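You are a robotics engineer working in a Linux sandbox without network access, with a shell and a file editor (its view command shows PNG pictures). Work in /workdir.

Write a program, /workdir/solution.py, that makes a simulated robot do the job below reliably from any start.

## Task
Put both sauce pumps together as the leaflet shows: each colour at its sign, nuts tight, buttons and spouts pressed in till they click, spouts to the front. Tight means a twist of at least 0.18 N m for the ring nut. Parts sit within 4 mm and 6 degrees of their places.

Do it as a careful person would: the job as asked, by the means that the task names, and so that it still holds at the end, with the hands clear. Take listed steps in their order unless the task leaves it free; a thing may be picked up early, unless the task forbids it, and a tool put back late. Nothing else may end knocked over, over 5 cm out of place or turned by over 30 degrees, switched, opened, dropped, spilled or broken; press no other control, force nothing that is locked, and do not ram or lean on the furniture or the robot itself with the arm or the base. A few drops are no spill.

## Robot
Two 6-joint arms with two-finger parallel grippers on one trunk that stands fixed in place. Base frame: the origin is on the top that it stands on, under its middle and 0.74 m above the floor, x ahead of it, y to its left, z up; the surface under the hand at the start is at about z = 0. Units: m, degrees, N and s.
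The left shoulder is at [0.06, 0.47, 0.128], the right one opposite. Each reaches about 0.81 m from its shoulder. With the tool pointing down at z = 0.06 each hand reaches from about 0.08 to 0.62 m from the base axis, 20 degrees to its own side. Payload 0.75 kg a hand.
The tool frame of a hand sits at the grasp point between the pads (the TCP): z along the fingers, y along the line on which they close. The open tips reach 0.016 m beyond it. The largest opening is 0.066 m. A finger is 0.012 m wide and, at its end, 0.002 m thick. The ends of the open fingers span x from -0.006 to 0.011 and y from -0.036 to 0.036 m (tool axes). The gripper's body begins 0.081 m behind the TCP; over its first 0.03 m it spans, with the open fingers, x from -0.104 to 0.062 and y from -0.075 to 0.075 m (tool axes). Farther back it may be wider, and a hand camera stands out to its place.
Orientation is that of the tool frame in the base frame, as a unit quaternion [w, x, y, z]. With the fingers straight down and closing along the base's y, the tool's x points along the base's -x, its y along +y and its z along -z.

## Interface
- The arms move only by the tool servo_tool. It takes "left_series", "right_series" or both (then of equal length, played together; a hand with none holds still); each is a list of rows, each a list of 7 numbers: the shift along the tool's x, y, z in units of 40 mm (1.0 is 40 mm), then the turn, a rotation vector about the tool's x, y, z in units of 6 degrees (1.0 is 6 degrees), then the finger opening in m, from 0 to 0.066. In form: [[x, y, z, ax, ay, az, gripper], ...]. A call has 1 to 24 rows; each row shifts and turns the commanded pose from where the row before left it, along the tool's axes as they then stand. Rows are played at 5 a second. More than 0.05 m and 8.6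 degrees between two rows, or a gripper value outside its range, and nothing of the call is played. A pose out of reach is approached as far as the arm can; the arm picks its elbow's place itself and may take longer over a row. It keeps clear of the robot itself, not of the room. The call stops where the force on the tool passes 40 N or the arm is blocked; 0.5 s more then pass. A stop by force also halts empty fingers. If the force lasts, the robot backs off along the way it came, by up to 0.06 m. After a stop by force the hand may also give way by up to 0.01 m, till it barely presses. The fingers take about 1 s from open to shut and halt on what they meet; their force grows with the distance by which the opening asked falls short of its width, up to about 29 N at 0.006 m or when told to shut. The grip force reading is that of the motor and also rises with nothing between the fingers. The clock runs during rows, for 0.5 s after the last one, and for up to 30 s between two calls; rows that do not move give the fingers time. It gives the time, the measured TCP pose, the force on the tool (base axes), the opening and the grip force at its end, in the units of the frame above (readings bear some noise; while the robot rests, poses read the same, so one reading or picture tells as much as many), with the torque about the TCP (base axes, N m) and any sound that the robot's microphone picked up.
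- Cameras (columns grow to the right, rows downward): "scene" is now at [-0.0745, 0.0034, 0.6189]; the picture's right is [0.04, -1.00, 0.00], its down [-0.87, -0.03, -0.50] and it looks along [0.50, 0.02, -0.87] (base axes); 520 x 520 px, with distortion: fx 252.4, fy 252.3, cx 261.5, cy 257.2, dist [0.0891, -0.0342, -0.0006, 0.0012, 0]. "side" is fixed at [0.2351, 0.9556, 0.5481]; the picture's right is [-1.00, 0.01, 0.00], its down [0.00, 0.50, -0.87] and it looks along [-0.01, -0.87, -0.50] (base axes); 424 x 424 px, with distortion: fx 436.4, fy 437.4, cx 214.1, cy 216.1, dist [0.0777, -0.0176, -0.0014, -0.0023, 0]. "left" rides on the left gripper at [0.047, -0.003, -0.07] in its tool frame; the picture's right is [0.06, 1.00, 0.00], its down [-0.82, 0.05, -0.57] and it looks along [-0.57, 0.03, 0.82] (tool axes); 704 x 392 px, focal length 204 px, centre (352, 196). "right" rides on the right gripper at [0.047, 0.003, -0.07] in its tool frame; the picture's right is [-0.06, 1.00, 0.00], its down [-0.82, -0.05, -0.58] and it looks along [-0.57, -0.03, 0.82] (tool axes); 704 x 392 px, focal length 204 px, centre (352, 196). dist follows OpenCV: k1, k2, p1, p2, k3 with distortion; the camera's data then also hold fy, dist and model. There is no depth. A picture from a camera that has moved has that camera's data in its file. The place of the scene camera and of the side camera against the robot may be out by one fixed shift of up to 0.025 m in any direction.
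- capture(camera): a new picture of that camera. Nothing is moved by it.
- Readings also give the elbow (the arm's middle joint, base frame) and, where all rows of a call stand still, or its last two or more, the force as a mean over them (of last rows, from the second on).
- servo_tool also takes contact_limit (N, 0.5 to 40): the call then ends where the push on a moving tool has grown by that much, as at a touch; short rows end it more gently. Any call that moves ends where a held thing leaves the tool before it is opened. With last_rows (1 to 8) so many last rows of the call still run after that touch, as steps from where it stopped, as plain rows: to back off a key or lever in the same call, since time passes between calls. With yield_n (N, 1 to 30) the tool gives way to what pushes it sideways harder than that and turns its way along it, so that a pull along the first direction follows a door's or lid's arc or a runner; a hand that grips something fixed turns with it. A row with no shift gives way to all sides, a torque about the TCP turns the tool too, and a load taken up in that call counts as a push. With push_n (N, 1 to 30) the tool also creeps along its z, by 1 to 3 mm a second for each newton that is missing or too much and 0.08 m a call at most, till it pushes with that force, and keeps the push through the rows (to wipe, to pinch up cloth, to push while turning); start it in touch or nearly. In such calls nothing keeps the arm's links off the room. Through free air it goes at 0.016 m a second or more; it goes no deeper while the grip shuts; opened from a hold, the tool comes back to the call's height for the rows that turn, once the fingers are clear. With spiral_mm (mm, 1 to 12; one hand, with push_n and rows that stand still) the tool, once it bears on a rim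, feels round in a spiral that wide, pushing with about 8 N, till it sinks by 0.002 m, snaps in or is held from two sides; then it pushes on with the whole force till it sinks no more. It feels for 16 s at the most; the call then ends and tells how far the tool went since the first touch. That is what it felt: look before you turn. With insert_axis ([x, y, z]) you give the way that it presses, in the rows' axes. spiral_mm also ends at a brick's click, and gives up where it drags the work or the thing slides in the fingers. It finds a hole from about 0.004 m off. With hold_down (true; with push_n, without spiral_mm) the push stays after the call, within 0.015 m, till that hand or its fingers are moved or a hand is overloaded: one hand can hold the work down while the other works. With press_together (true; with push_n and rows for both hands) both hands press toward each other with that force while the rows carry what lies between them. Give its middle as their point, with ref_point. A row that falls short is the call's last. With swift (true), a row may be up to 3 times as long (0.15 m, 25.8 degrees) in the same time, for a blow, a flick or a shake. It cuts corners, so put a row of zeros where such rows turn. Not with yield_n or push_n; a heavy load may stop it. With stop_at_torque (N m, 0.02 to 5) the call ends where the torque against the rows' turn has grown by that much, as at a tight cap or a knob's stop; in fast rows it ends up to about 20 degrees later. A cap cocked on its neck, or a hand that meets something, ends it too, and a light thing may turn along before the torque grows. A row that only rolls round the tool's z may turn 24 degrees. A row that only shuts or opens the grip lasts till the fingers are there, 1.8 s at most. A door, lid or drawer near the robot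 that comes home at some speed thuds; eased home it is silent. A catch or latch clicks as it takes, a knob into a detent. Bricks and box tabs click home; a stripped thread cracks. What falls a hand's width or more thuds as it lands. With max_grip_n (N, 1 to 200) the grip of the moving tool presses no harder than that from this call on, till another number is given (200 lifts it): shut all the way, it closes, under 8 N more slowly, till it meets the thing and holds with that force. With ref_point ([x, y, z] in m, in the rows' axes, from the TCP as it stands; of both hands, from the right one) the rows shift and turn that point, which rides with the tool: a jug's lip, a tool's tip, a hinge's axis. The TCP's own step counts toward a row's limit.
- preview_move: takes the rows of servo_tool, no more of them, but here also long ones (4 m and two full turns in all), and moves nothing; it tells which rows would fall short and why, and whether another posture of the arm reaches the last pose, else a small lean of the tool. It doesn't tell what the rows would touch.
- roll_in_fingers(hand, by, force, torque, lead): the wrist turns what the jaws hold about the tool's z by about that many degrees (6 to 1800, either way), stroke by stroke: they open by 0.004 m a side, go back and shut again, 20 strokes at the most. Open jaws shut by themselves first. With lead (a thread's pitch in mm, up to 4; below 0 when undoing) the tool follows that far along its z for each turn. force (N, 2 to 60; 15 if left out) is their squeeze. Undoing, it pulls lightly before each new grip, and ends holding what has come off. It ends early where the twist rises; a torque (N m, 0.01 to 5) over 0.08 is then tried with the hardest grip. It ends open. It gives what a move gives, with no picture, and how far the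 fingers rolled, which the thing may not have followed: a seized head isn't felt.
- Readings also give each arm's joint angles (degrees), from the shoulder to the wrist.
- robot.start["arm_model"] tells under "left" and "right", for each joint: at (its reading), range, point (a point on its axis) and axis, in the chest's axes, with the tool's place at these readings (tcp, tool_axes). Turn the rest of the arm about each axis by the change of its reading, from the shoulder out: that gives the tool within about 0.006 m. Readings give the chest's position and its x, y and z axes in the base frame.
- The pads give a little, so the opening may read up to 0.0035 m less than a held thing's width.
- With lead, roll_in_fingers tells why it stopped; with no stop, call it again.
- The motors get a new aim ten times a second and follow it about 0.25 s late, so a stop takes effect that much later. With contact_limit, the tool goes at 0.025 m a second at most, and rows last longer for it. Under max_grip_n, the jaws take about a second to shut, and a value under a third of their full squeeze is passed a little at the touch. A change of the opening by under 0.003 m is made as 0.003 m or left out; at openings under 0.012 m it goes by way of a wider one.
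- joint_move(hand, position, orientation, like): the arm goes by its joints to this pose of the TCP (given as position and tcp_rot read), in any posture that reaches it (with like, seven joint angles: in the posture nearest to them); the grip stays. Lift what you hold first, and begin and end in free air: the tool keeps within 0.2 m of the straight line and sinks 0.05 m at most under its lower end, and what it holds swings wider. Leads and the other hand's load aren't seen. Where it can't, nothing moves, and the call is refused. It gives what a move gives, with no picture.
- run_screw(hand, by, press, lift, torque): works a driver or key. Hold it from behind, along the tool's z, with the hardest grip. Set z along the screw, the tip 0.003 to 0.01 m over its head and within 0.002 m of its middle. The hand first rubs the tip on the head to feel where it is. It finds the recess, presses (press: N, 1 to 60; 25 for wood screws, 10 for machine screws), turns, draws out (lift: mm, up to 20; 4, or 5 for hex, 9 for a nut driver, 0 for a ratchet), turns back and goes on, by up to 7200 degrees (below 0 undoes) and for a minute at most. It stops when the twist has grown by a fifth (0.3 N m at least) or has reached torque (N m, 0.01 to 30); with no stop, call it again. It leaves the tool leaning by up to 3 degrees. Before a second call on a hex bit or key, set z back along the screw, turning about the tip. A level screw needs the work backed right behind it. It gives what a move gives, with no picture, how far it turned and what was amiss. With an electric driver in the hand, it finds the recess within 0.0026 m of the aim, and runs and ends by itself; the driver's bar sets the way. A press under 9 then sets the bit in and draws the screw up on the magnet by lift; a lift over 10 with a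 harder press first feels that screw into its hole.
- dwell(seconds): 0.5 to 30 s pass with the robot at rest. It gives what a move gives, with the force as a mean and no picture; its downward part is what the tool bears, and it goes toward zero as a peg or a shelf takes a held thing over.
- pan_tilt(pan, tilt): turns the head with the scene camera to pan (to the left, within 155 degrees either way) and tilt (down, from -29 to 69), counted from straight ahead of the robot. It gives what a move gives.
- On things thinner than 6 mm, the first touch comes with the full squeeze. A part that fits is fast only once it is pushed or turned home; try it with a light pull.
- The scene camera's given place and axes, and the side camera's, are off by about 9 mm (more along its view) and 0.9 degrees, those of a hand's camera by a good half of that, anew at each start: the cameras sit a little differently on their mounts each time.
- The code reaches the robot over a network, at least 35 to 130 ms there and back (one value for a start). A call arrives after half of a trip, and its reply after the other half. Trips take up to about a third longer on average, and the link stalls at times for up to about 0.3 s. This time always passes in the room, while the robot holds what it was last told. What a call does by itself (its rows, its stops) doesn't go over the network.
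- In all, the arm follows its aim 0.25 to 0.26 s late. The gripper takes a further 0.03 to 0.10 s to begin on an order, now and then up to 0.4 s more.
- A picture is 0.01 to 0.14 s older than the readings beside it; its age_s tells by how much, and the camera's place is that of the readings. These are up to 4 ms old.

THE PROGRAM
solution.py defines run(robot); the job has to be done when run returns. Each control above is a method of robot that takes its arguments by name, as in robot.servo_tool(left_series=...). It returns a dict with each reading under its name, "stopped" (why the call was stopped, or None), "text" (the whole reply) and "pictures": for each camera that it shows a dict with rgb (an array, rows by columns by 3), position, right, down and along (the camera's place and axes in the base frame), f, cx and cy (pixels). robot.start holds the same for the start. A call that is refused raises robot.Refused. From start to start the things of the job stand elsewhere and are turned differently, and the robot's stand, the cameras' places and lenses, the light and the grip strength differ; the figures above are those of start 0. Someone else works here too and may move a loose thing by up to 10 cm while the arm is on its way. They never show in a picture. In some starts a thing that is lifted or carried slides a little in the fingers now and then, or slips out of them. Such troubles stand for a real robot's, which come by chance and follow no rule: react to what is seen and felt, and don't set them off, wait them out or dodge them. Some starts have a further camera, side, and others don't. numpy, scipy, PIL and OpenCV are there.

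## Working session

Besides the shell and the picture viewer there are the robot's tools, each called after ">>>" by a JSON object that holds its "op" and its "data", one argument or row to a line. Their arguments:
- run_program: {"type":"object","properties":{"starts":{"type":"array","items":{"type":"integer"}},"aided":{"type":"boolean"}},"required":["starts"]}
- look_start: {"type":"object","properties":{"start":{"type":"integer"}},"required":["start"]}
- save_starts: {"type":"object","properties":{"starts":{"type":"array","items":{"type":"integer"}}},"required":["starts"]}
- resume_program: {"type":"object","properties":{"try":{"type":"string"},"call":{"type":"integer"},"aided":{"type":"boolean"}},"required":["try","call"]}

Start 0 reads:
clock: 0.0
left_position: [0.315, 0.1625, 0.2744]
left_tcp_rot: [-0.003, -0.001, 1.0, 0.004]
left_contact_force: [0.2, -0.7, 0.4]
left_moment: [-0.01, 0.01, -0.03]
left_grip_width: 0.066
left_grip_force: 0.0
left_joint angles: [50.4, 9.4, 0.0, 69.2, 0.0, 102.1, 50.4]
left_elbow: [0.1292, 0.387, 0.4141]
right_position: [0.2736, -0.097, 0.3118]
right_tcp_rot: [-0.003, 0.0, 1.0, -0.004]
right_contact_force: [0.2, -0.1, 0.4]
right_moment: [0.02, 0.0, 0.01]
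right_grip_width: 0.066
right_grip_force: 0.0
right_joint angles: [60.2, 19.7, 0.0, 46.5, 0.0, 114.4, 60.2]
right_elbow: [0.1381, -0.333, 0.39]
chest position: [-0.0001, -0.0001, 0.1281]
chest axes: [[1.0, 0.0, 0.0], [0.0, 1.0, 0.0], [0.0, 0.0, 1.0]]
head pan, tilt: [2.3, 60.0]
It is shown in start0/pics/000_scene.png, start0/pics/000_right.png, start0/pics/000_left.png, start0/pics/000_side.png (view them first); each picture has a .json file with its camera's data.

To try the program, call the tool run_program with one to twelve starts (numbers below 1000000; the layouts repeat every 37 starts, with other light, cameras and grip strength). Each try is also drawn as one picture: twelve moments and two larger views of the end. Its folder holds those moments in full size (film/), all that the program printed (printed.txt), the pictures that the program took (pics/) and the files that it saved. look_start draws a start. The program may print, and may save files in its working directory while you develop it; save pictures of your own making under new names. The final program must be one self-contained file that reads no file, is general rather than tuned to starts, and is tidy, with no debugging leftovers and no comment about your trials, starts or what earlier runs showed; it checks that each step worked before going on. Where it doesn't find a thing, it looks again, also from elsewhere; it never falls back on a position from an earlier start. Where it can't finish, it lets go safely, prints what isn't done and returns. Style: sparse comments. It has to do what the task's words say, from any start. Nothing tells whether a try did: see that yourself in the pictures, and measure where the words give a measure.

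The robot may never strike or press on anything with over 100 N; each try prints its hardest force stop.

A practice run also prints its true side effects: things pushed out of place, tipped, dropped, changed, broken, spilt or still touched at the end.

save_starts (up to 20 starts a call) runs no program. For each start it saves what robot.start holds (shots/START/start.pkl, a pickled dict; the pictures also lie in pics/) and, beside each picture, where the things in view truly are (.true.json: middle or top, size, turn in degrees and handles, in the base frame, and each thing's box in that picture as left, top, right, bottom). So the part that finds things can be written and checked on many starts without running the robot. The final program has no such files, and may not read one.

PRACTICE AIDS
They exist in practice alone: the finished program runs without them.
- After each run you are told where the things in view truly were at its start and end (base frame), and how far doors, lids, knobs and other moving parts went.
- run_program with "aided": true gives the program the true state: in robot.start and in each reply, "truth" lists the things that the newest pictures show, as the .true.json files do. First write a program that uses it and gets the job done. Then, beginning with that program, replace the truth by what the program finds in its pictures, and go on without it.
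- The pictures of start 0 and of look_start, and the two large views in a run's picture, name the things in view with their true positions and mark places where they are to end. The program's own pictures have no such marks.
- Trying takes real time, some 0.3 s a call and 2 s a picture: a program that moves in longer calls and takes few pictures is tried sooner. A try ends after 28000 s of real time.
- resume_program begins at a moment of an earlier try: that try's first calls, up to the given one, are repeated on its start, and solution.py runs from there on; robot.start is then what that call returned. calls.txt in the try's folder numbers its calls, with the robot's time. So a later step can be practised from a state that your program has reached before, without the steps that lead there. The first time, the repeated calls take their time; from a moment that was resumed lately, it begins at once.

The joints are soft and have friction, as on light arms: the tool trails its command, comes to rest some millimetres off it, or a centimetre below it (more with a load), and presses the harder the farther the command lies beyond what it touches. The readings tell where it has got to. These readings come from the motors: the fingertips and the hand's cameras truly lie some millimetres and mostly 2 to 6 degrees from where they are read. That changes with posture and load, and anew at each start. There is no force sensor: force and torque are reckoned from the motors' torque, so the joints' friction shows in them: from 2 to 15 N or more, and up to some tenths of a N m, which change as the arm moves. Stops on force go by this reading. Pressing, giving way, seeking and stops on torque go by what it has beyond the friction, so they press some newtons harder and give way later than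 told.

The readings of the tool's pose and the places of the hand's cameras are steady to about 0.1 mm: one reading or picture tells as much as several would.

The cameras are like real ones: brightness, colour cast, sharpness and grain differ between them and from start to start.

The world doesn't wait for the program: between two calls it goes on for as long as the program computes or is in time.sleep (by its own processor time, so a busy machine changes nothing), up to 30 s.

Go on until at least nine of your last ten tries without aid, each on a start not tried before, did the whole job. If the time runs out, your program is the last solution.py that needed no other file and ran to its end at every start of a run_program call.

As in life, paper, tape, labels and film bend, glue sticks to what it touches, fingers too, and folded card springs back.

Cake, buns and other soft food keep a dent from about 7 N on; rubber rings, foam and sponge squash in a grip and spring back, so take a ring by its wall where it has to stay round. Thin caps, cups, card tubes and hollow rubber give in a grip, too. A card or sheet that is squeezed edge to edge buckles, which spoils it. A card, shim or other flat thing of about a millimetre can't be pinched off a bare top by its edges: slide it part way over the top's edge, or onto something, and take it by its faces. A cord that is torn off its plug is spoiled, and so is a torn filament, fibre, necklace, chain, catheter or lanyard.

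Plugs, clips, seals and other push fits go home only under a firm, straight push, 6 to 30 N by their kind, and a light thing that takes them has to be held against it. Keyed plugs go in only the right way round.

```bash
cd /workdir; ls -laR . | head -50; for f in start0/pics/*.json; do echo $f; cat $f; echo; done; nproc; free -g; python3 --version
```

```text
.:
total 16
drwxr-xr-x  4 agent agent 4096 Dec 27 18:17 .
drwxr-xr-x 22 root  root  4096 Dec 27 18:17 ..
drwxr-xr-x  2 agent agent 4096 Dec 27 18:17 pics
drwxr-xr-x  3 agent agent 4096 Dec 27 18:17 start0

./pics:
total 8
drwxr-xr-x 2 agent agent 4096 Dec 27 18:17 .
drwxr-xr-x 4 agent agent 4096 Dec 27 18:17 ..

./start0:
total 12
drwxr-xr-x 3 agent agent 4096 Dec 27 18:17 .
drwxr-xr-x 4 agent agent 4096 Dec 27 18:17 ..
drwxr-xr-x 2 agent agent 4096 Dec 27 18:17 pics

./start0/pics:
total 1432
drwxr-xr-x 2 agent agent   4096 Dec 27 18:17 .
drwxr-xr-x 3 agent agent   4096 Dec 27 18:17 ..
-rw-r--r-- 1 agent agent    197 Jan  1  1970 000_left.json
-rw-r--r-- 1 agent agent 371518 Jan  1  1970 000_left.png
-rw-r--r-- 1 agent agent    198 Jan  1  1970 000_right.json
-rw-r--r-- 1 agent agent 390224 Jan  1  1970 000_right.png
-rw-r--r-- 1 agent agent    278 Jan  1  1970 000_scene.json
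-rw-r--r-- 1 agent agent 386523 Jan  1  1970 000_scene.png
-rw-r--r-- 1 agent agent    275 Jan  1  1970 000_side.json
-rw-r--r-- 1 agent agent 286044 Jan  1  1970 000_side.png
start0/pics/000_left.json
{"position": [0.2684, 0.1584, 0.3442], "right": [-0.0614, 0.9981, 0.0085], "down": [0.8199, 0.0457, 0.5706], "along": [0.5691, 0.042, -0.8212], "f": 203.5, "cx": 352.0, "cy": 196.0, "age_s": 0.036}
start0/pics/000_right.json
{"position": [0.226, -0.0928, 0.3821], "right": [0.0583, 0.9982, -0.01], "down": [0.8191, -0.0421, 0.5721], "along": [0.5707, -0.0416, -0.8201], "f": 203.5, "cx": 352.0, "cy": 196.0, "age_s": 0.049}
start0/pics/000_scene.json
{"position": [-0.0745, 0.0034, 0.6189], "right": [0.0396, -0.9992, 0.0], "down": [-0.8651, -0.0343, -0.5005], "along": [0.5001, 0.0198, -0.8657], "f": 252.4, "cx": 261.5, "cy": 257.2, "fy": 252.3, "dist": [0.0891, -0.0342, -0.0006, 0.0012, 0], "model": "radial", "age_s": 0.042}
start0/pics/000_side.json
{"position": [0.2351, 0.9556, 0.5481], "right": [-1.0, 0.0094, 0.0], "down": [0.0047, 0.4962, -0.8682], "along": [-0.0082, -0.8682, -0.4962], "f": 436.4, "cx": 214.1, "cy": 216.1, "fy": 437.4, "dist": [0.0777, -0.0176, -0.0014, -0.0023, 0], "model": "radial", "age_s": 0.027}
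2
               total        used        free      shared  buff/cache   available
Mem:               3           0           3           0           0           3
Swap:              0           0           0
Python 3.13.15
```

View /workdir/start0/pics/000_scene.png

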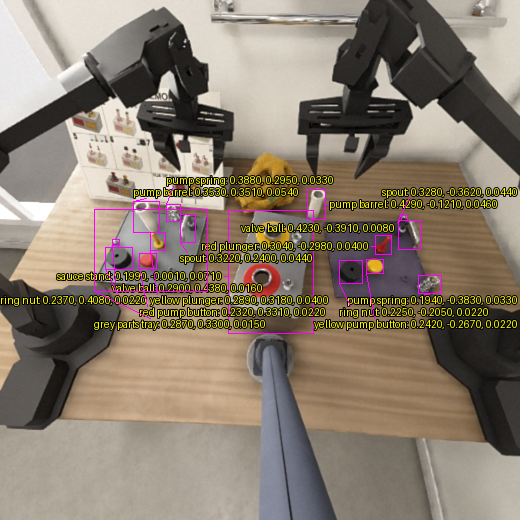

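View /workdir/start0/pics/000_right.png

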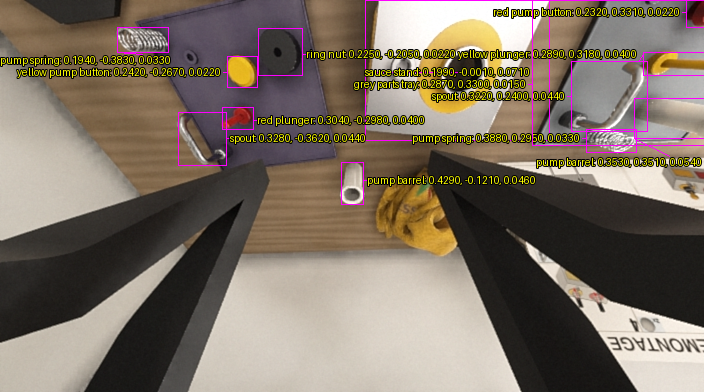

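View /workdir/start0/pics/000_left.png

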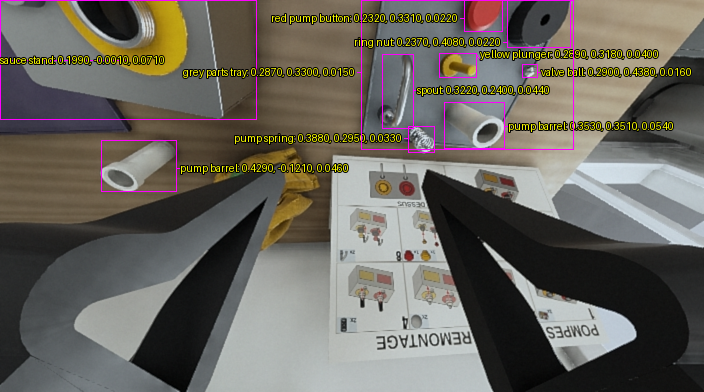

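View /workdir/start0/pics/000_side.png

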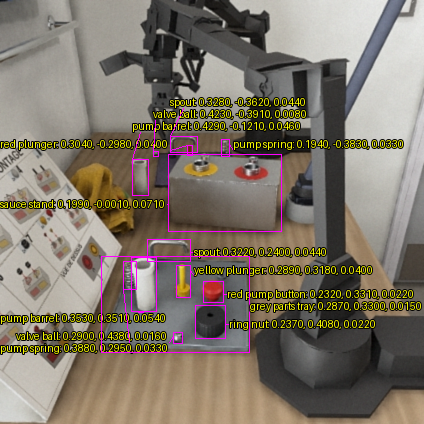

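>>> {"op": "save_starts", "data": {
  "starts": [0,1,2,3,4,5,6,7,8,9,10,11,12,13,14,15,16,17,18,19]
}}

```text
shots/0: start.pkl, pics/000_scene.true.json, pics/000_right.true.json, pics/000_left.true.json, pics/000_side.true.json
shots/1: start.pkl, pics/000_scene.true.json, pics/000_right.true.json, pics/000_left.true.json, pics/000_side.true.json
shots/2: start.pkl, pics/000_scene.true.json, pics/000_right.true.json, pics/000_left.true.json, pics/000_side.true.json
shots/3: start.pkl, pics/000_scene.true.json, pics/000_right.true.json, pics/000_left.true.json, pics/000_side.true.json
shots/4: start.pkl, pics/000_scene.true.json, pics/000_right.true.json, pics/000_left.true.json, pics/000_side.true.json
shots/5: start.pkl, pics/000_scene.true.json, pics/000_right.true.json, pics/000_left.true.json, pics/000_side.true.json
shots/6: start.pkl, pics/000_scene.true.json, pics/000_right.true.json, pics/000_left.true.json, pics/000_side.true.json
shots/7: start.pkl, pics/000_scene.true.json, pics/000_right.true.json, pics/000_left.true.json, pics/000_side.true.json
shots/8: start.pkl, pics/000_scene.true.json, pics/000_right.true.json, pics/000_left.true.json, pics/000_side.true.json
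shots/9: start.pkl, pics/000_scene.true.json, pics/000_right.true.json, pics/000_left.true.json, pics/000_side.true.json
shots/10: start.pkl, pics/000_scene.true.json, pics/000_right.true.json, pics/000_left.true.json, pics/000_side.true.json
shots/11: start.pkl, pics/000_scene.true.json, pics/000_right.true.json, pics/000_left.true.json, pics/000_side.true.json
shots/12: start.pkl, pics/000_scene.true.json, pics/000_right.true.json, pics/000_left.true.json, pics/000_side.true.json
shots/13: start.pkl, pics/000_scene.true.json, pics/000_right.true.json, pics/000_left.true.json, pics/000_side.true.json
shots/14: start.pkl, pics/000_scene.true.json, pics/000_right.true.json, pics/000_left.true.json, pics/000_side.true.json
shots/15: start.pkl, pics/000_scene.true.json, pics/000_right.true.json, pics/000_left.true.json, pics/000_side.true.json
shots/16: start.pkl, pics/000_scene.true.json, pics/000_right.true.json, pics/000_left.true.json, pics/000_side.true.json
shots/17: start.pkl, pics/000_scene.true.json, pics/000_right.true.json, pics/000_left.true.json, pics/000_side.true.json
shots/18: start.pkl, pics/000_scene.true.json, pics/000_right.true.json, pics/000_left.true.json, pics/000_side.true.json
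shots/19: start.pkl, pics/000_scene.true.json, pics/000_right.true.json, pics/000_left.true.json, pics/000_side.true.json
```

>>> {"op": "look_start", "data": {
  "start": 1
}}

```text
clock: 0.0
left_position: [0.2967, 0.1947, 0.2986]
left_tcp_rot: [-0.004, 0.0, 1.0, 0.004]
left_contact_force: [-0.1, -0.3, -0.7]
left_moment: [-0.06, 0.0, 0.02]
left_grip_width: 0.066
left_grip_force: 0.1
left_joint angles: [49.4, 2.9, 0.0, 72.9, 0.0, 104.9, 49.3]
left_elbow: [0.108, 0.414, 0.4248]
right_position: [0.2818, -0.07, 0.274]
right_tcp_rot: [-0.003, -0.001, 1.0, -0.005]
right_contact_force: [0.7, 0.3, 0.3]
right_moment: [0.03, -0.03, -0.03]
right_grip_width: 0.066
right_grip_force: 0.1
right_joint angles: [61.0, 23.8, 0.0, 47.7, 0.0, 109.2, 60.8]
right_elbow: [0.1451, -0.317, 0.3789]
chest position: [0.0002, 0.0, 0.1277]
chest axes: [[1.0, 0.0004, 0.0], [-0.0004, 1.0, 0.0], [0.0, 0.0, 1.0]]
head pan, tilt: [2.9, 58.5]
pictures: runs/002_start1/pics/000_scene.png, runs/002_start1/pics/000_right.png, runs/002_start1/pics/000_left.png, runs/002_start1/pics/000_side.png
```

>>> {"op": "save_starts", "data": {
  "starts": [20,21,22,23,24,25,26,27,28,29,30,31,32,33,34,35,36]
}}

```text
shots/20: start.pkl, pics/000_scene.true.json, pics/000_right.true.json, pics/000_left.true.json, pics/000_side.true.json
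shots/21: start.pkl, pics/000_scene.true.json, pics/000_right.true.json, pics/000_left.true.json, pics/000_side.true.json
shots/22: start.pkl, pics/000_scene.true.json, pics/000_right.true.json, pics/000_left.true.json, pics/000_side.true.json
shots/23: start.pkl, pics/000_scene.true.json, pics/000_right.true.json, pics/000_left.true.json, pics/000_side.true.json
shots/24: start.pkl, pics/000_scene.true.json, pics/000_right.true.json, pics/000_left.true.json, pics/000_side.true.json
shots/25: start.pkl, pics/000_scene.true.json, pics/000_right.true.json, pics/000_left.true.json, pics/000_side.true.json
shots/26: start.pkl, pics/000_scene.true.json, pics/000_right.true.json, pics/000_left.true.json, pics/000_side.true.json
shots/27: start.pkl, pics/000_scene.true.json, pics/000_right.true.json, pics/000_left.true.json, pics/000_side.true.json
shots/28: start.pkl, pics/000_scene.true.json, pics/000_right.true.json, pics/000_left.true.json, pics/000_side.true.json
shots/29: start.pkl, pics/000_scene.true.json, pics/000_right.true.json, pics/000_left.true.json, pics/000_side.true.json
shots/30: start.pkl, pics/000_scene.true.json, pics/000_right.true.json, pics/000_left.true.json, pics/000_side.true.json
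shots/31: start.pkl, pics/000_scene.true.json, pics/000_right.true.json, pics/000_left.true.json, pics/000_side.true.json
shots/32: start.pkl, pics/000_scene.true.json, pics/000_right.true.json, pics/000_left.true.json, pics/000_side.true.json
shots/33: start.pkl, pics/000_scene.true.json, pics/000_right.true.json, pics/000_left.true.json, pics/000_side.true.json
shots/34: start.pkl, pics/000_scene.true.json, pics/000_right.true.json, pics/000_left.true.json, pics/000_side.true.json
shots/35: start.pkl, pics/000_scene.true.json, pics/000_right.true.json, pics/000_left.true.json, pics/000_side.true.json
shots/36: start.pkl, pics/000_scene.true.json, pics/000_right.true.json, pics/000_left.true.json, pics/000_side.true.json
```

```bash
cd /workdir; ls -R shots/0 runs; for f in shots/0/pics/*.true.json; do echo $f; cat $f; echo; done; python3 -c "
import pickle
d=pickle.load(open('shots/0/start.pkl','rb'))
for k,v in d.items():
    if k=='pictures':
        for c,p in v.items(): print(c,{a:(b if a!='rgb' else b.shape) for a,b in p.items()})
    else: print(repr(k),repr(v))
"; pip list 2>/dev/null
```

```text
runs:
002_start1

runs/002_start1:
pics

runs/002_start1/pics:
000_left.json
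000_left.png
000_right.json
000_right.png
000_scene.json
000_scene.png
000_side.json
000_side.png

shots/0:
pics
start.pkl

shots/0/pics:
000_left.json
000_left.png
000_left.true.json
000_right.json
000_right.png
000_right.true.json
000_scene.json
000_scene.png
000_scene.true.json
000_side.json
000_side.png
000_side.true.json
shots/0/pics/000_left.true.json
{"time_s": 0.0, "things": [{"name": "sauce stand", "centre": [0.199, -0.001, 0.071], "size": [0.254, 0.144, 0.141], "yaw": -10.0, "tilt": 0, "foot_top_z": [0.0, 0.141], "box": [0, 0, 256, 119]}, {"name": "pump barrel", "centre": [0.353, 0.351, 0.054], "size": [0.038, 0.038, 0.092], "yaw": -167.0, "tilt": 0, "foot_top_z": [0.008, 0.1], "box": [444, 102, 504, 148]}, {"name": "valve ball", "centre": [0.29, 0.438, 0.016], "size": [0.016, 0.016, 0.016], "yaw": 134.0, "tilt": 0, "foot_top_z": [0.008, 0.024], "box": [522, 64, 537, 77]}, {"name": "pump spring", "centre": [0.388, 0.295, 0.033], "size": [0.026, 0.026, 0.05], "yaw": -150.0, "tilt": 0, "foot_top_z": [0.008, 0.058], "box": [408, 126, 434, 152]}, {"name": "red plunger", "centre": [0.304, -0.298, 0.04], "size": [0.026, 0.026, 0.064], "yaw": 33.0, "tilt": 0, "foot_top_z": [0.008, 0.072]}, {"name": "pump barrel", "centre": [0.429, -0.121, 0.046], "size": [0.038, 0.038, 0.092], "yaw": 80.0, "tilt": 0, "foot_top_z": [0.0, 0.092], "box": [101, 140, 176, 191]}, {"name": "valve ball", "centre": [0.423, -0.391, 0.008], "size": [0.016, 0.016, 0.016], "yaw": -89.0, "tilt": 0, "foot_top_z": [0.0, 0.016]}, {"name": "pump spring", "centre": [0.194, -0.383, 0.033], "size": [0.026, 0.026, 0.05], "yaw": 155.0, "tilt": 0, "foot_top_z": [0.008, 0.058]}, {"name": "yellow plunger", "centre": [0.289, 0.318, 0.04], "size": [0.026, 0.026, 0.064], "yaw": 16.0, "tilt": 0, "foot_top_z": [0.008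, 0.072], "box": [439, 53, 476, 77]}, {"name": "ring nut", "centre": [0.237, 0.408, 0.022], "size": [0.052, 0.052, 0.028], "yaw": -93.0, "tilt": 0, "foot_top_z": [0.008, 0.036], "box": [507, 0, 570, 47]}, {"name": "red pump button", "centre": [0.232, 0.331, 0.022], "size": [0.038, 0.038, 0.028], "yaw": -93.0, "tilt": 0, "foot_top_z": [0.008, 0.036], "box": [464, 0, 502, 31]}, {"name": "spout", "centre": [0.322, 0.24, 0.044], "size": [0.018, 0.088, 0.073], "yaw": -93.0, "tilt": 2, "foot_top_z": [0.006, 0.081], "box": [382, 54, 413, 128]}, {"name": "ring nut", "centre": [0.225, -0.205, 0.022], "size": [0.052, 0.052, 0.028], "yaw": -87.0, "tilt": 0, "foot_top_z": [0.008, 0.036]}, {"name": "yellow pump button", "centre": [0.242, -0.267, 0.022], "size": [0.038, 0.038, 0.028], "yaw": 76.0, "tilt": 0, "foot_top_z": [0.008, 0.036]}, {"name": "spout", "centre": [0.328, -0.362, 0.044], "size": [0.018, 0.088, 0.073], "yaw": -87.0, "tilt": 1, "foot_top_z": [0.007, 0.081]}, {"name": "grey parts tray", "centre": [0.287, 0.33, 0.015], "size": [0.24, 0.24, 0.03], "yaw": -93.0, "tilt": 0, "foot_top_z": [0.0, 0.03], "box": [361, 0, 573, 149]}]}
shots/0/pics/000_right.true.json
{"time_s": 0.0, "things": [{"name": "sauce stand", "centre": [0.199, -0.001, 0.071], "size": [0.254, 0.144, 0.141], "yaw": -10.0, "tilt": 0, "foot_top_z": [0.0, 0.141], "box": [365, 0, 549, 140]}, {"name": "pump barrel", "centre": [0.353, 0.351, 0.054], "size": [0.038, 0.038, 0.092], "yaw": -167.0, "tilt": 0, "foot_top_z": [0.008, 0.1], "box": [634, 98, 704, 138]}, {"name": "valve ball", "centre": [0.29, 0.438, 0.016], "size": [0.016, 0.016, 0.016], "yaw": 134.0, "tilt": 0, "foot_top_z": [0.008, 0.024]}, {"name": "pump spring", "centre": [0.388, 0.295, 0.033], "size": [0.026, 0.026, 0.05], "yaw": -150.0, "tilt": 0,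 "foot_top_z": [0.008, 0.058], "box": [586, 129, 636, 152]}, {"name": "red plunger", "centre": [0.304, -0.298, 0.04], "size": [0.026, 0.026, 0.064], "yaw": 33.0, "tilt": 0, "foot_top_z": [0.008, 0.072], "box": [222, 107, 253, 129]}, {"name": "pump barrel", "centre": [0.429, -0.121, 0.046], "size": [0.038, 0.038, 0.092], "yaw": 80.0, "tilt": 0, "foot_top_z": [0.0, 0.092], "box": [341, 162, 363, 204]}, {"name": "valve ball", "centre": [0.423, -0.391, 0.008], "size": [0.016, 0.016, 0.016], "yaw": -89.0, "tilt": 0, "foot_top_z": [0.0, 0.016]}, {"name": "pump spring", "centre": [0.194, -0.383, 0.033], "size": [0.026, 0.026, 0.05], "yaw": 155.0, "tilt": 0, "foot_top_z": [0.008, 0.058], "box": [117, 27, 168, 52]}, {"name": "yellow plunger", "centre": [0.289, 0.318, 0.04], "size": [0.026, 0.026, 0.064], "yaw": 16.0, "tilt": 0, "foot_top_z": [0.008, 0.072], "box": [643, 52, 704, 75]}, {"name": "ring nut", "centre": [0.237, 0.408, 0.022], "size": [0.052, 0.052, 0.028], "yaw": -93.0, "tilt": 0, "foot_top_z": [0.008, 0.036]}, {"name": "red pump button", "centre": [0.232, 0.331, 0.022], "size": [0.038, 0.038, 0.028], "yaw": -93.0, "tilt": 0, "foot_top_z": [0.008, 0.036], "box": [686, 0, 704, 27]}, {"name": "spout", "centre": [0.322, 0.24, 0.044], "size": [0.018, 0.088, 0.073], "yaw": -93.0, "tilt": 2, "foot_top_z": [0.006, 0.081], "box": [571, 61, 647, 131]}, {"name": "ring nut", "centre": [0.225, -0.205, 0.022], "size": [0.052, 0.052, 0.028], "yaw": -87.0, "tilt": 0, "foot_top_z": [0.008, 0.036], "box": [258, 28, 302, 75]}, {"name": "yellow pump button", "centre": [0.242, -0.267, 0.022], "size": [0.038, 0.038, 0.028], "yaw": 76.0, "tilt": 0, "foot_top_z": [0.008, 0.036], "box": [227, 56, 257, 87]}, {"name": "spout", "centre": [0.328, -0.362, 0.044], "size": [0.018, 0.088, 0.073], "yaw":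 -87.0, "tilt": 1, "foot_top_z": [0.007, 0.081], "box": [178, 112, 226, 165]}, {"name": "grey parts tray", "centre": [0.287, 0.33, 0.015], "size": [0.24, 0.24, 0.03], "yaw": -93.0, "tilt": 0, "foot_top_z": [0.0, 0.03], "box": [532, 0, 704, 145]}]}
shots/0/pics/000_scene.true.json
{"time_s": 0.0, "things": [{"name": "sauce stand", "centre": [0.199, -0.001, 0.071], "size": [0.254, 0.144, 0.141], "yaw": -10.0, "tilt": 0, "foot_top_z": [0.0, 0.141], "box": [228, 210, 313, 333]}, {"name": "pump barrel", "centre": [0.353, 0.351, 0.054], "size": [0.038, 0.038, 0.092], "yaw": -167.0, "tilt": 0, "foot_top_z": [0.008, 0.1], "box": [133, 201, 159, 232]}, {"name": "valve ball", "centre": [0.29, 0.438, 0.016], "size": [0.016, 0.016, 0.016], "yaw": 134.0, "tilt": 0, "foot_top_z": [0.008, 0.024], "box": [112, 239, 119, 245]}, {"name": "pump spring", "centre": [0.388, 0.295, 0.033], "size": [0.026, 0.026, 0.05], "yaw": -150.0, "tilt": 0, "foot_top_z": [0.008, 0.058], "box": [166, 204, 180, 221]}, {"name": "red plunger", "centre": [0.304, -0.298, 0.04], "size": [0.026, 0.026, 0.064], "yaw": 33.0, "tilt": 0, "foot_top_z": [0.008, 0.072], "box": [375, 235, 391, 254]}, {"name": "pump barrel", "centre": [0.429, -0.121, 0.046], "size": [0.038, 0.038, 0.092], "yaw": 80.0, "tilt": 0, "foot_top_z": [0.0, 0.092], "box": [307, 189, 325, 219]}, {"name": "valve ball", "centre": [0.423, -0.391, 0.008], "size": [0.016, 0.016, 0.016], "yaw": -89.0, "tilt": 0, "foot_top_z": [0.0, 0.016], "box": [401, 215, 407, 220]}, {"name": "pump spring", "centre": [0.194, -0.383, 0.033], "size": [0.026, 0.026, 0.05], "yaw": 155.0, "tilt": 0, "foot_top_z": [0.008, 0.058], "box": [418, 275, 441, 293]}, {"name": "yellow plunger", "centre": [0.289, 0.318, 0.04], "size": [0.026, 0.026, 0.064], "yaw": 16.0, "tilt": 0, "foot_top_z":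 [0.008, 0.072], "box": [150, 232, 165, 250]}, {"name": "ring nut", "centre": [0.237, 0.408, 0.022], "size": [0.052, 0.052, 0.028], "yaw": -93.0, "tilt": 0, "foot_top_z": [0.008, 0.036], "box": [105, 247, 132, 269]}, {"name": "red pump button", "centre": [0.232, 0.331, 0.022], "size": [0.038, 0.038, 0.028], "yaw": -93.0, "tilt": 0, "foot_top_z": [0.008, 0.036], "box": [139, 253, 156, 268]}, {"name": "spout", "centre": [0.322, 0.24, 0.044], "size": [0.018, 0.088, 0.073], "yaw": -93.0, "tilt": 2, "foot_top_z": [0.006, 0.081], "box": [180, 214, 195, 242]}, {"name": "ring nut", "centre": [0.225, -0.205, 0.022], "size": [0.052, 0.052, 0.028], "yaw": -87.0, "tilt": 0, "foot_top_z": [0.008, 0.036], "box": [339, 260, 362, 283]}, {"name": "yellow pump button", "centre": [0.242, -0.267, 0.022], "size": [0.038, 0.038, 0.028], "yaw": 76.0, "tilt": 0, "foot_top_z": [0.008, 0.036], "box": [366, 259, 383, 273]}, {"name": "spout", "centre": [0.328, -0.362, 0.044], "size": [0.018, 0.088, 0.073], "yaw": -87.0, "tilt": 1, "foot_top_z": [0.007, 0.081], "box": [398, 220, 420, 249]}, {"name": "grey parts tray", "centre": [0.287, 0.33, 0.015], "size": [0.24, 0.24, 0.03], "yaw": -93.0, "tilt": 0, "foot_top_z": [0.0, 0.03], "box": [94, 209, 207, 291]}]}
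shots/0/pics/000_side.true.json
{"time_s": 0.0, "things": [{"name": "sauce stand", "centre": [0.199, -0.001, 0.071], "size": [0.254, 0.144, 0.141], "yaw": -10.0, "tilt": 0, "foot_top_z": [0.0, 0.141], "box": [168, 154, 281, 231]}, {"name": "pump barrel", "centre": [0.353, 0.351, 0.054], "size": [0.038, 0.038, 0.092], "yaw": -167.0, "tilt": 0, "foot_top_z": [0.008, 0.1], "box": [131, 257, 156, 311]}, {"name": "valve ball", "centre": [0.29, 0.438, 0.016], "size": [0.016, 0.016, 0.016], "yaw": 134.0, "tilt": 0, "foot_top_z": [0.008, 0.024], "box": [173, 332, 182, 343]}, {"name": "pump spring", "centre": [0.388, 0.295, 0.033], "size": [0.026, 0.026, 0.05], "yaw": -150.0, "tilt": 0, "foot_top_z": [0.008, 0.058], "box": [123, 261, 136, 289]}, {"name": "red plunger", "centre": [0.304, -0.298, 0.04], "size": [0.026, 0.026, 0.064], "yaw": 33.0, "tilt": 0, "foot_top_z": [0.008, 0.072], "box": [187, 145, 192, 155]}, {"name": "pump barrel", "centre": [0.429, -0.121, 0.046], "size": [0.038, 0.038, 0.092], "yaw": 80.0, "tilt": 0, "foot_top_z": [0.0, 0.092], "box": [132, 159, 148, 195]}, {"name": "valve ball", "centre": [0.423, -0.391, 0.008], "size": [0.016, 0.016, 0.016], "yaw": -89.0, "tilt": 0, "foot_top_z": [0.0, 0.016], "box": [153, 151, 158, 156]}, {"name": "pump spring", "centre": [0.194, -0.383, 0.033], "size": [0.026, 0.026, 0.05], "yaw": 155.0, "tilt": 0, "foot_top_z": [0.008, 0.058], "box": [221, 139, 229, 156]}, {"name": "yellow plunger", "centre": [0.289, 0.318, 0.04], "size": [0.026, 0.026, 0.064], "yaw": 16.0, "tilt": 0, "foot_top_z": [0.008, 0.072], "box": [176, 265, 190, 297]}, {"name": "ring nut", "centre": [0.237, 0.408, 0.022], "size": [0.052, 0.052, 0.028], "yaw": -93.0, "tilt": 0, "foot_top_z": [0.008, 0.036], "box": [195, 305, 225, 338]}, {"name": "red pump button",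 "centre": [0.232, 0.331, 0.022], "size": [0.038, 0.038, 0.028], "yaw": -93.0, "tilt": 0, "foot_top_z": [0.008, 0.036], "box": [203, 281, 223, 302]}, {"name": "spout", "centre": [0.322, 0.24, 0.044], "size": [0.018, 0.088, 0.073], "yaw": -93.0, "tilt": 2, "foot_top_z": [0.006, 0.081], "box": [147, 239, 190, 261]}, {"name": "ring nut", "centre": [0.225, -0.205, 0.022], "size": [0.052, 0.052, 0.028], "yaw": -87.0, "tilt": 0, "foot_top_z": [0.008, 0.036]}, {"name": "yellow pump button", "centre": [0.242, -0.267, 0.022], "size": [0.038, 0.038, 0.028], "yaw": 76.0, "tilt": 0, "foot_top_z": [0.008, 0.036]}, {"name": "spout", "centre": [0.328, -0.362, 0.044], "size": [0.018, 0.088, 0.073], "yaw": -87.0, "tilt": 1, "foot_top_z": [0.007, 0.081], "box": [170, 136, 197, 152]}, {"name": "grey parts tray", "centre": [0.287, 0.33, 0.015], "size": [0.24, 0.24, 0.03], "yaw": -93.0, "tilt": 0, "foot_top_z": [0.0, 0.03], "box": [101, 256, 249, 352]}]}
'stopped' None
'text' 'clock: 0.0\nleft_position: [0.315, 0.1625, 0.2744]\nleft_tcp_rot: [-0.003, -0.001, 1.0, 0.004]\nleft_contact_force: [0.2, -0.7, 0.4]\nleft_moment: [-0.01, 0.01, -0.03]\nleft_grip_width: 0.066\nleft_grip_force: 0.0\nleft_joint angles: [50.4, 9.4, 0.0, 69.2, 0.0, 102.1, 50.4]\nleft_elbow: [0.1292, 0.387, 0.4141]\nright_position: [0.2736, -0.097, 0.3118]\nright_tcp_rot: [-0.003, 0.0, 1.0, -0.004]\nright_contact_force: [0.2, -0.1, 0.4]\nright_moment: [0.02, 0.0, 0.01]\nright_grip_width: 0.066\nright_grip_force: 0.0\nright_joint angles: [60.2, 19.7, 0.0, 46.5, 0.0, 114.4, 60.2]\nright_elbow: [0.1381, -0.333, 0.39]\nchest position: [-0.0001, -0.0001, 0.1281]\nchest axes: [[1.0, 0.0, 0.0], [0.0, 1.0, 0.0], [0.0, 0.0, 1.0]]\nhead pan, tilt: [2.3, 60.0]'
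'clock' 0.0
'left_position' [0.315, 0.1625, 0.2744]
'left_tcp_rot' [-0.003, -0.001, 1.0, 0.004]
'left_contact_force' [0.2, -0.7, 0.4]
'left_moment' [-0.01, 0.01, -0.03]
'left_grip_width' 0.066
'left_grip_force' 0.0
'left_joint angles' [50.4, 9.4, 0.0, 69.2, 0.0, 102.1, 50.4]
'left_elbow' [0.1292, 0.387, 0.4141]
'right_position' [0.2736, -0.097, 0.3118]
'right_tcp_rot' [-0.003, 0.0, 1.0, -0.004]
'right_contact_force' [0.2, -0.1, 0.4]
'right_moment' [0.02, 0.0, 0.01]
'right_grip_width' 0.066
'right_grip_force' 0.0
'right_joint angles' [60.2, 19.7, 0.0, 46.5, 0.0, 114.4, 60.2]
'right_elbow' [0.1381, -0.333, 0.39]
'chest position' [-0.0001, -0.0001, 0.1281]
'chest axes' [[1.0, 0.0, 0.0], [0.0, 1.0, 0.0], [0.0, 0.0, 1.0]]
'head pan, tilt' [2.3, 60.0]
scene {'position': array([-0.0745,  0.0034,  0.6189]), 'right': array([ 0.0396, -0.9992,  0.    ]), 'down': array([-0.8651, -0.0343, -0.5005]), 'along': array([ 0.5001,  0.0198, -0.8657]), 'f': 252.4, 'cx': 261.5, 'cy': 257.2, 'fy': 252.3, 'dist': array([ 0.0891, -0.0342, -0.0006,  0.0012,  0.    ]), 'model': 'radial', 'age_s': 0.042, 'rgb': (520, 520, 3)}
right {'position': array([ 0.226 , -0.0928,  0.3821]), 'right': array([ 0.0583,  0.9982, -0.01  ]), 'down': array([ 0.8191, -0.0421,  0.5721]), 'along': array([ 0.5707, -0.0416, -0.8201]), 'f': 203.5, 'cx': 352.0, 'cy': 196.0, 'age_s': 0.049, 'rgb': (392, 704, 3)}
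left {'position': array([0.2684, 0.1584, 0.3442]), 'right': array([-0.0614,  0.9981,  0.0085]), 'down': array([0.8199, 0.0457, 0.5706]), 'along': array([ 0.5691,  0.042 , -0.8212]), 'f': 203.5, 'cx': 352.0, 'cy': 196.0, 'age_s': 0.036, 'rgb': (392, 704, 3)}
side {'position': array([0.2351, 0.9556, 0.5481]), 'right': array([-1.    ,  0.0094,  0.    ]), 'down': array([ 0.0047,  0.4962, -0.8682]), 'along': array([-0.0082, -0.8682, -0.4962]), 'f': 436.4, 'cx': 214.1, 'cy': 216.1, 'fy': 437.4, 'dist': array([ 0.0777, -0.0176, -0.0014, -0.0023,  0.    ]), 'model': 'radial', 'age_s': 0.027, 'rgb': (424, 424, 3)}
'arm_model' {'left': {'at': [50.36, 9.35, 0.0, 69.19, -0.03, 102.08, 50.37], 'range': [[-175.0, 175.0], [-104.0, 70.0], [0.0, 0.0], [2.0, 178.0], [-175.0, 175.0], [-105.0, 126.0], [-175.0, 175.0]], 'point': [[0.06, 0.47, -0.048], [0.06, 0.47, 0.0], [0.06, 0.47, 0.0], [0.1286, 0.3872, 0.2864], [0.2536, 0.2363, 0.3261], [0.3162, 0.1608, 0.346], [0.3155, 0.1617, 0.2412]], 'axis': [[0.0, 0.0, -1.0], [0.7701, 0.638, 0.0], [0.0, 0.0, 0.0], [0.7701, 0.638, 0.0], [-0.6252, 0.7547, -0.1987], [0.77, 0.6381, 0.0006], [0.0065, -0.0088, 0.9999]], 'slides': [False, False, False, False, False, False, False], 'tcp': [0.3149, 0.1625, 0.1462], 'tool_axes': [[-1.0, -0.0011, 0.0057], [-0.001, 1.0, 0.0088], [-0.0057, 0.0088, -0.9999]]}, 'right': {'at': [60.24, 19.72, 0.0, 46.48, -0.01, 114.41, 60.16], 'range': [[-175.0, 175.0], [-104.0, 70.0], [0.0, 0.0], [2.0, 178.0], [-175.0, 175.0], [-105.0, 126.0], [-175.0, 175.0]], 'point': [[0.06, -0.47, -0.048], [0.06, -0.47, 0.0], [0.06, -0.47, 0.0], [0.1381, -0.3334, 0.2623], [0.2289, -0.1746, 0.343], [0.2743, -0.0951, 0.3834], [0.2738, -0.0961, 0.2787]], 'axis': [[0.0, 0.0, 1.0], [-0.8681, 0.4963, 0.0], [0.0, 0.0, 0.0], [-0.8681, 0.4963, 0.0], [0.4541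, 0.7943, 0.4035], [-0.8681, 0.4964, -0.0001], [-0.0052, -0.0093, -0.9999]], 'slides': [False, False, False, False, False, False, False], 'tcp': [0.2734, -0.097, 0.1837], 'tool_axes': [[-1.0, -0.0005, 0.0044], [-0.0006, 1.0, -0.0093], [-0.0044, -0.0093, -0.9999]]}}
```

```bash
cd /workdir; python3 -m pip list 2>/dev/null; python3 -c "
import cv2,scipy,numpy,PIL;print(cv2.__version__,scipy.__version__,numpy.__version__,PIL.__version__)
for m in ['torch','sklearn','matplotlib','numba','mujoco','skimage']:
    try: __import__(m);print(m,'ok')
    except Exception as e: print(m,'no')
"; which gcc g++ cc clang tcc; mkdir -p w; cat > w/ov.py <<'E'
import pickle,json,numpy as np,cv2
ims=[]
for s in range(37):
    d=pickle.load(open(f'shots/{s}/start.pkl','rb'))
    im=d['pictures']['scene']['rgb'][60:380].copy()
    cv2.putText(im,str(s),(5,25),0,0.8,(255,0,0),2)
    ims.append(im)
    print(s,list(d['pictures']),d['head pan, tilt'],d['pictures']['scene']['position'],d['pictures']['scene']['f'],d['pictures']['scene']['rgb'].shape, d['pictures']['left']['f'],d['pictures']['right']['f'])
while len(ims)%12: ims.append(ims[0]*0)
for k in range(len(ims)//12):
    m=np.vstack([np.hstack(ims[k*12+r*3:k*12+r*3+3]) for r in range(4)])
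    cv2.imwrite(f'w/ov{k}.png',m[:,:,::-1])
E
python3 w/ov.py
```

```text
4.12.0 1.16.1 2.3.5 12.3.0
torch no
sklearn no
matplotlib no
numba no
mujoco ok
skimage no
0 ['scene', 'right', 'left', 'side'] [2.3, 60.0] [-0.0745  0.0034  0.6189] 252.4 (520, 520, 3) 203.5 203.5
1 ['scene', 'right', 'left', 'side'] [2.9, 58.5] [-0.0721  0.0044  0.6211] 228.0 (520, 520, 3) 203.5 203.5
2 ['scene', 'right', 'left', 'side'] [-4.3, 60.5] [-0.0757 -0.0064  0.6181] 224.4 (520, 520, 3) 203.5 203.5
3 ['scene', 'right', 'left', 'side'] [1.6, 58.5] [-0.072   0.0025  0.6211] 257.0 (520, 520, 3) 203.5 203.5
4 ['scene', 'right', 'left', 'side'] [-4.3, 56.4] [-0.0686 -0.0069  0.6244] 224.0 (520, 520, 3) 203.5 203.5
5 ['scene', 'right', 'left', 'side'] [-2.2, 57.9] [-0.0709 -0.0034  0.622 ] 259.7 (520, 520, 3) 203.5 203.5
6 ['scene', 'right', 'left', 'side'] [-0.1, 62.9] [-7.960e-02 -1.000e-04  6.146e-01] 224.5 (520, 520, 3) 203.5 203.5
7 ['scene', 'right', 'left', 'side'] [-12.4, 58.1] [-0.0733 -0.0191  0.6218] 249.6 (520, 520, 3) 203.5 203.5
8 ['scene', 'right', 'left', 'side'] [-11.4, 53.9] [-0.0664 -0.0188  0.6285] 255.3 (520, 520, 3) 203.5 203.5
9 ['scene', 'right', 'left', 'side'] [-10.0, 59.1] [-0.0743 -0.0151  0.6202] 224.5 (520, 520, 3) 203.5 203.5
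10 ['scene', 'right', 'left', 'side'] [1.5, 59.1] [-0.073   0.0022  0.6201] 225.1 (520, 520, 3) 203.5 203.5
11 ['scene', 'right', 'left', 'side'] [2.5, 52.9] [-0.063   0.0042  0.6302] 225.5 (520, 520, 3) 203.5 203.5
12 ['scene', 'right', 'left', 'side'] [-2.1, 58.9] [-0.0727 -0.0031  0.6204] 250.6 (520, 520, 3) 203.5 203.5
13 ['scene', 'right', 'left', 'side'] [3.9, 54.0] [-0.065   0.0064  0.6282] 224.6 (520, 520, 3) 203.5 203.5
14 ['scene', 'right', 'left', 'side'] [1.6, 48.8] [-0.0571  0.0028  0.6373] 236.8 (520, 520, 3) 203.5 203.5
15 ['scene', 'right', 'left', 'side'] [4.4, 65.2] [-0.0839  0.0057  0.6115] 250.3 (520, 520, 3) 203.5 203.5
16 ['scene', 'right', 'left', 'side'] [0.8, 67.1] [-0.0873  0.001   0.6089] 236.5 (520, 520, 3) 203.5 203.5
17 ['scene', 'right', 'left', 'side'] [-3.0, 60.4] [-0.0752 -0.0043  0.6183] 261.2 (520, 520, 3) 203.5 203.5
18 ['scene', 'right', 'left', 'side'] [-0.1, 57.5] [-7.030e-02 -2.000e-04  6.226e-01] 225.5 (520, 520, 3) 203.5 203.5
19 ['scene', 'right', 'left', 'side'] [7.0, 57.4] [-0.0707  0.0111  0.6229] 244.9 (520, 520, 3) 203.5 203.5
20 ['scene', 'right', 'left', 'side'] [1.5, 59.7] [-0.0739  0.0022  0.6193] 235.1 (520, 520, 3) 203.5 203.5
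21 ['scene', 'right', 'left', 'side'] [-5.5, 51.0] [-0.0607 -0.0097  0.6334] 224.2 (520, 520, 3) 203.5 203.5
22 ['scene', 'right', 'left', 'side'] [3.4, 62.3] [-0.0787  0.0048  0.6154] 225.4 (520, 520, 3) 203.5 203.5
23 ['scene', 'right', 'left', 'side'] [-1.0, 64.2] [-0.0819 -0.0014  0.6128] 250.5 (520, 520, 3) 203.5 203.5
24 ['scene', 'right', 'left', 'side'] [1.2, 57.7] [-0.0706  0.0018  0.6223] 237.1 (520, 520, 3) 203.5 203.5
25 ['scene', 'right', 'left', 'side'] [-10.7, 49.3] [-0.0594 -0.019   0.6365] 238.5 (520, 520, 3) 203.5 203.5
26 ['scene', 'right', 'left', 'side'] [-6.5, 65.2] [-0.0842 -0.0086  0.6115] 256.7 (520, 520, 3) 203.5 203.5
27 ['scene', 'right', 'left', 'side'] [8.8, 55.6] [-0.0683  0.0141  0.6256] 223.7 (520, 520, 3) 203.5 203.5
28 ['scene', 'right', 'left', 'side'] [-5.1, 64.1] [-0.0819 -0.007   0.613 ] 227.6 (520, 520, 3) 203.5 203.5
29 ['scene', 'right', 'left', 'side'] [7.3, 66.1] [-0.0859  0.0094  0.6103] 224.8 (520, 520, 3) 203.5 203.5
30 ['scene', 'right', 'left', 'side'] [-1.2, 56.1] [-0.0679 -0.0019  0.6249] 249.0 (520, 520, 3) 203.5 203.5
31 ['scene', 'right', 'left', 'side'] [-8.6, 55.2] [-0.0675 -0.014   0.6264] 236.9 (520, 520, 3) 203.5 203.5
32 ['scene', 'right', 'left', 'side'] [-1.2, 53.9] [-0.0644 -0.0021  0.6285] 224.6 (520, 520, 3) 203.5 203.5
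33 ['scene', 'right', 'left', 'side'] [-4.2, 59.9] [-0.0744 -0.0063  0.619 ] 225.8 (520, 520, 3) 203.5 203.5
34 ['scene', 'right', 'left', 'side'] [-1.0, 56.9] [-0.0693 -0.0016  0.6236] 236.2 (520, 520, 3) 203.5 203.5
35 ['scene', 'right', 'left', 'side'] [-5.2, 61.1] [-0.0767 -0.0076  0.6172] 253.6 (520, 520, 3) 203.5 203.5
36 ['scene', 'right', 'left', 'side'] [-6.9, 57.5] [-0.071  -0.0108  0.6226] 236.2 (520, 520, 3) 203.5 203.5which: no gcc in (/usr/local/sbin:/usr/local/bin:/usr/sbin:/usr/bin:/sbin:/bin)
which: no g++ in (/usr/local/sbin:/usr/local/bin:/usr/sbin:/usr/bin:/sbin:/bin)
which: no cc in (/usr/local/sbin:/usr/local/bin:/usr/sbin:/usr/bin:/sbin:/bin)
which: no clang in (/usr/local/sbin:/usr/local/bin:/usr/sbin:/usr/bin:/sbin:/bin)
which: no tcc in (/usr/local/sbin:/usr/local/bin:/usr/sbin:/usr/bin:/sbin:/bin)
```

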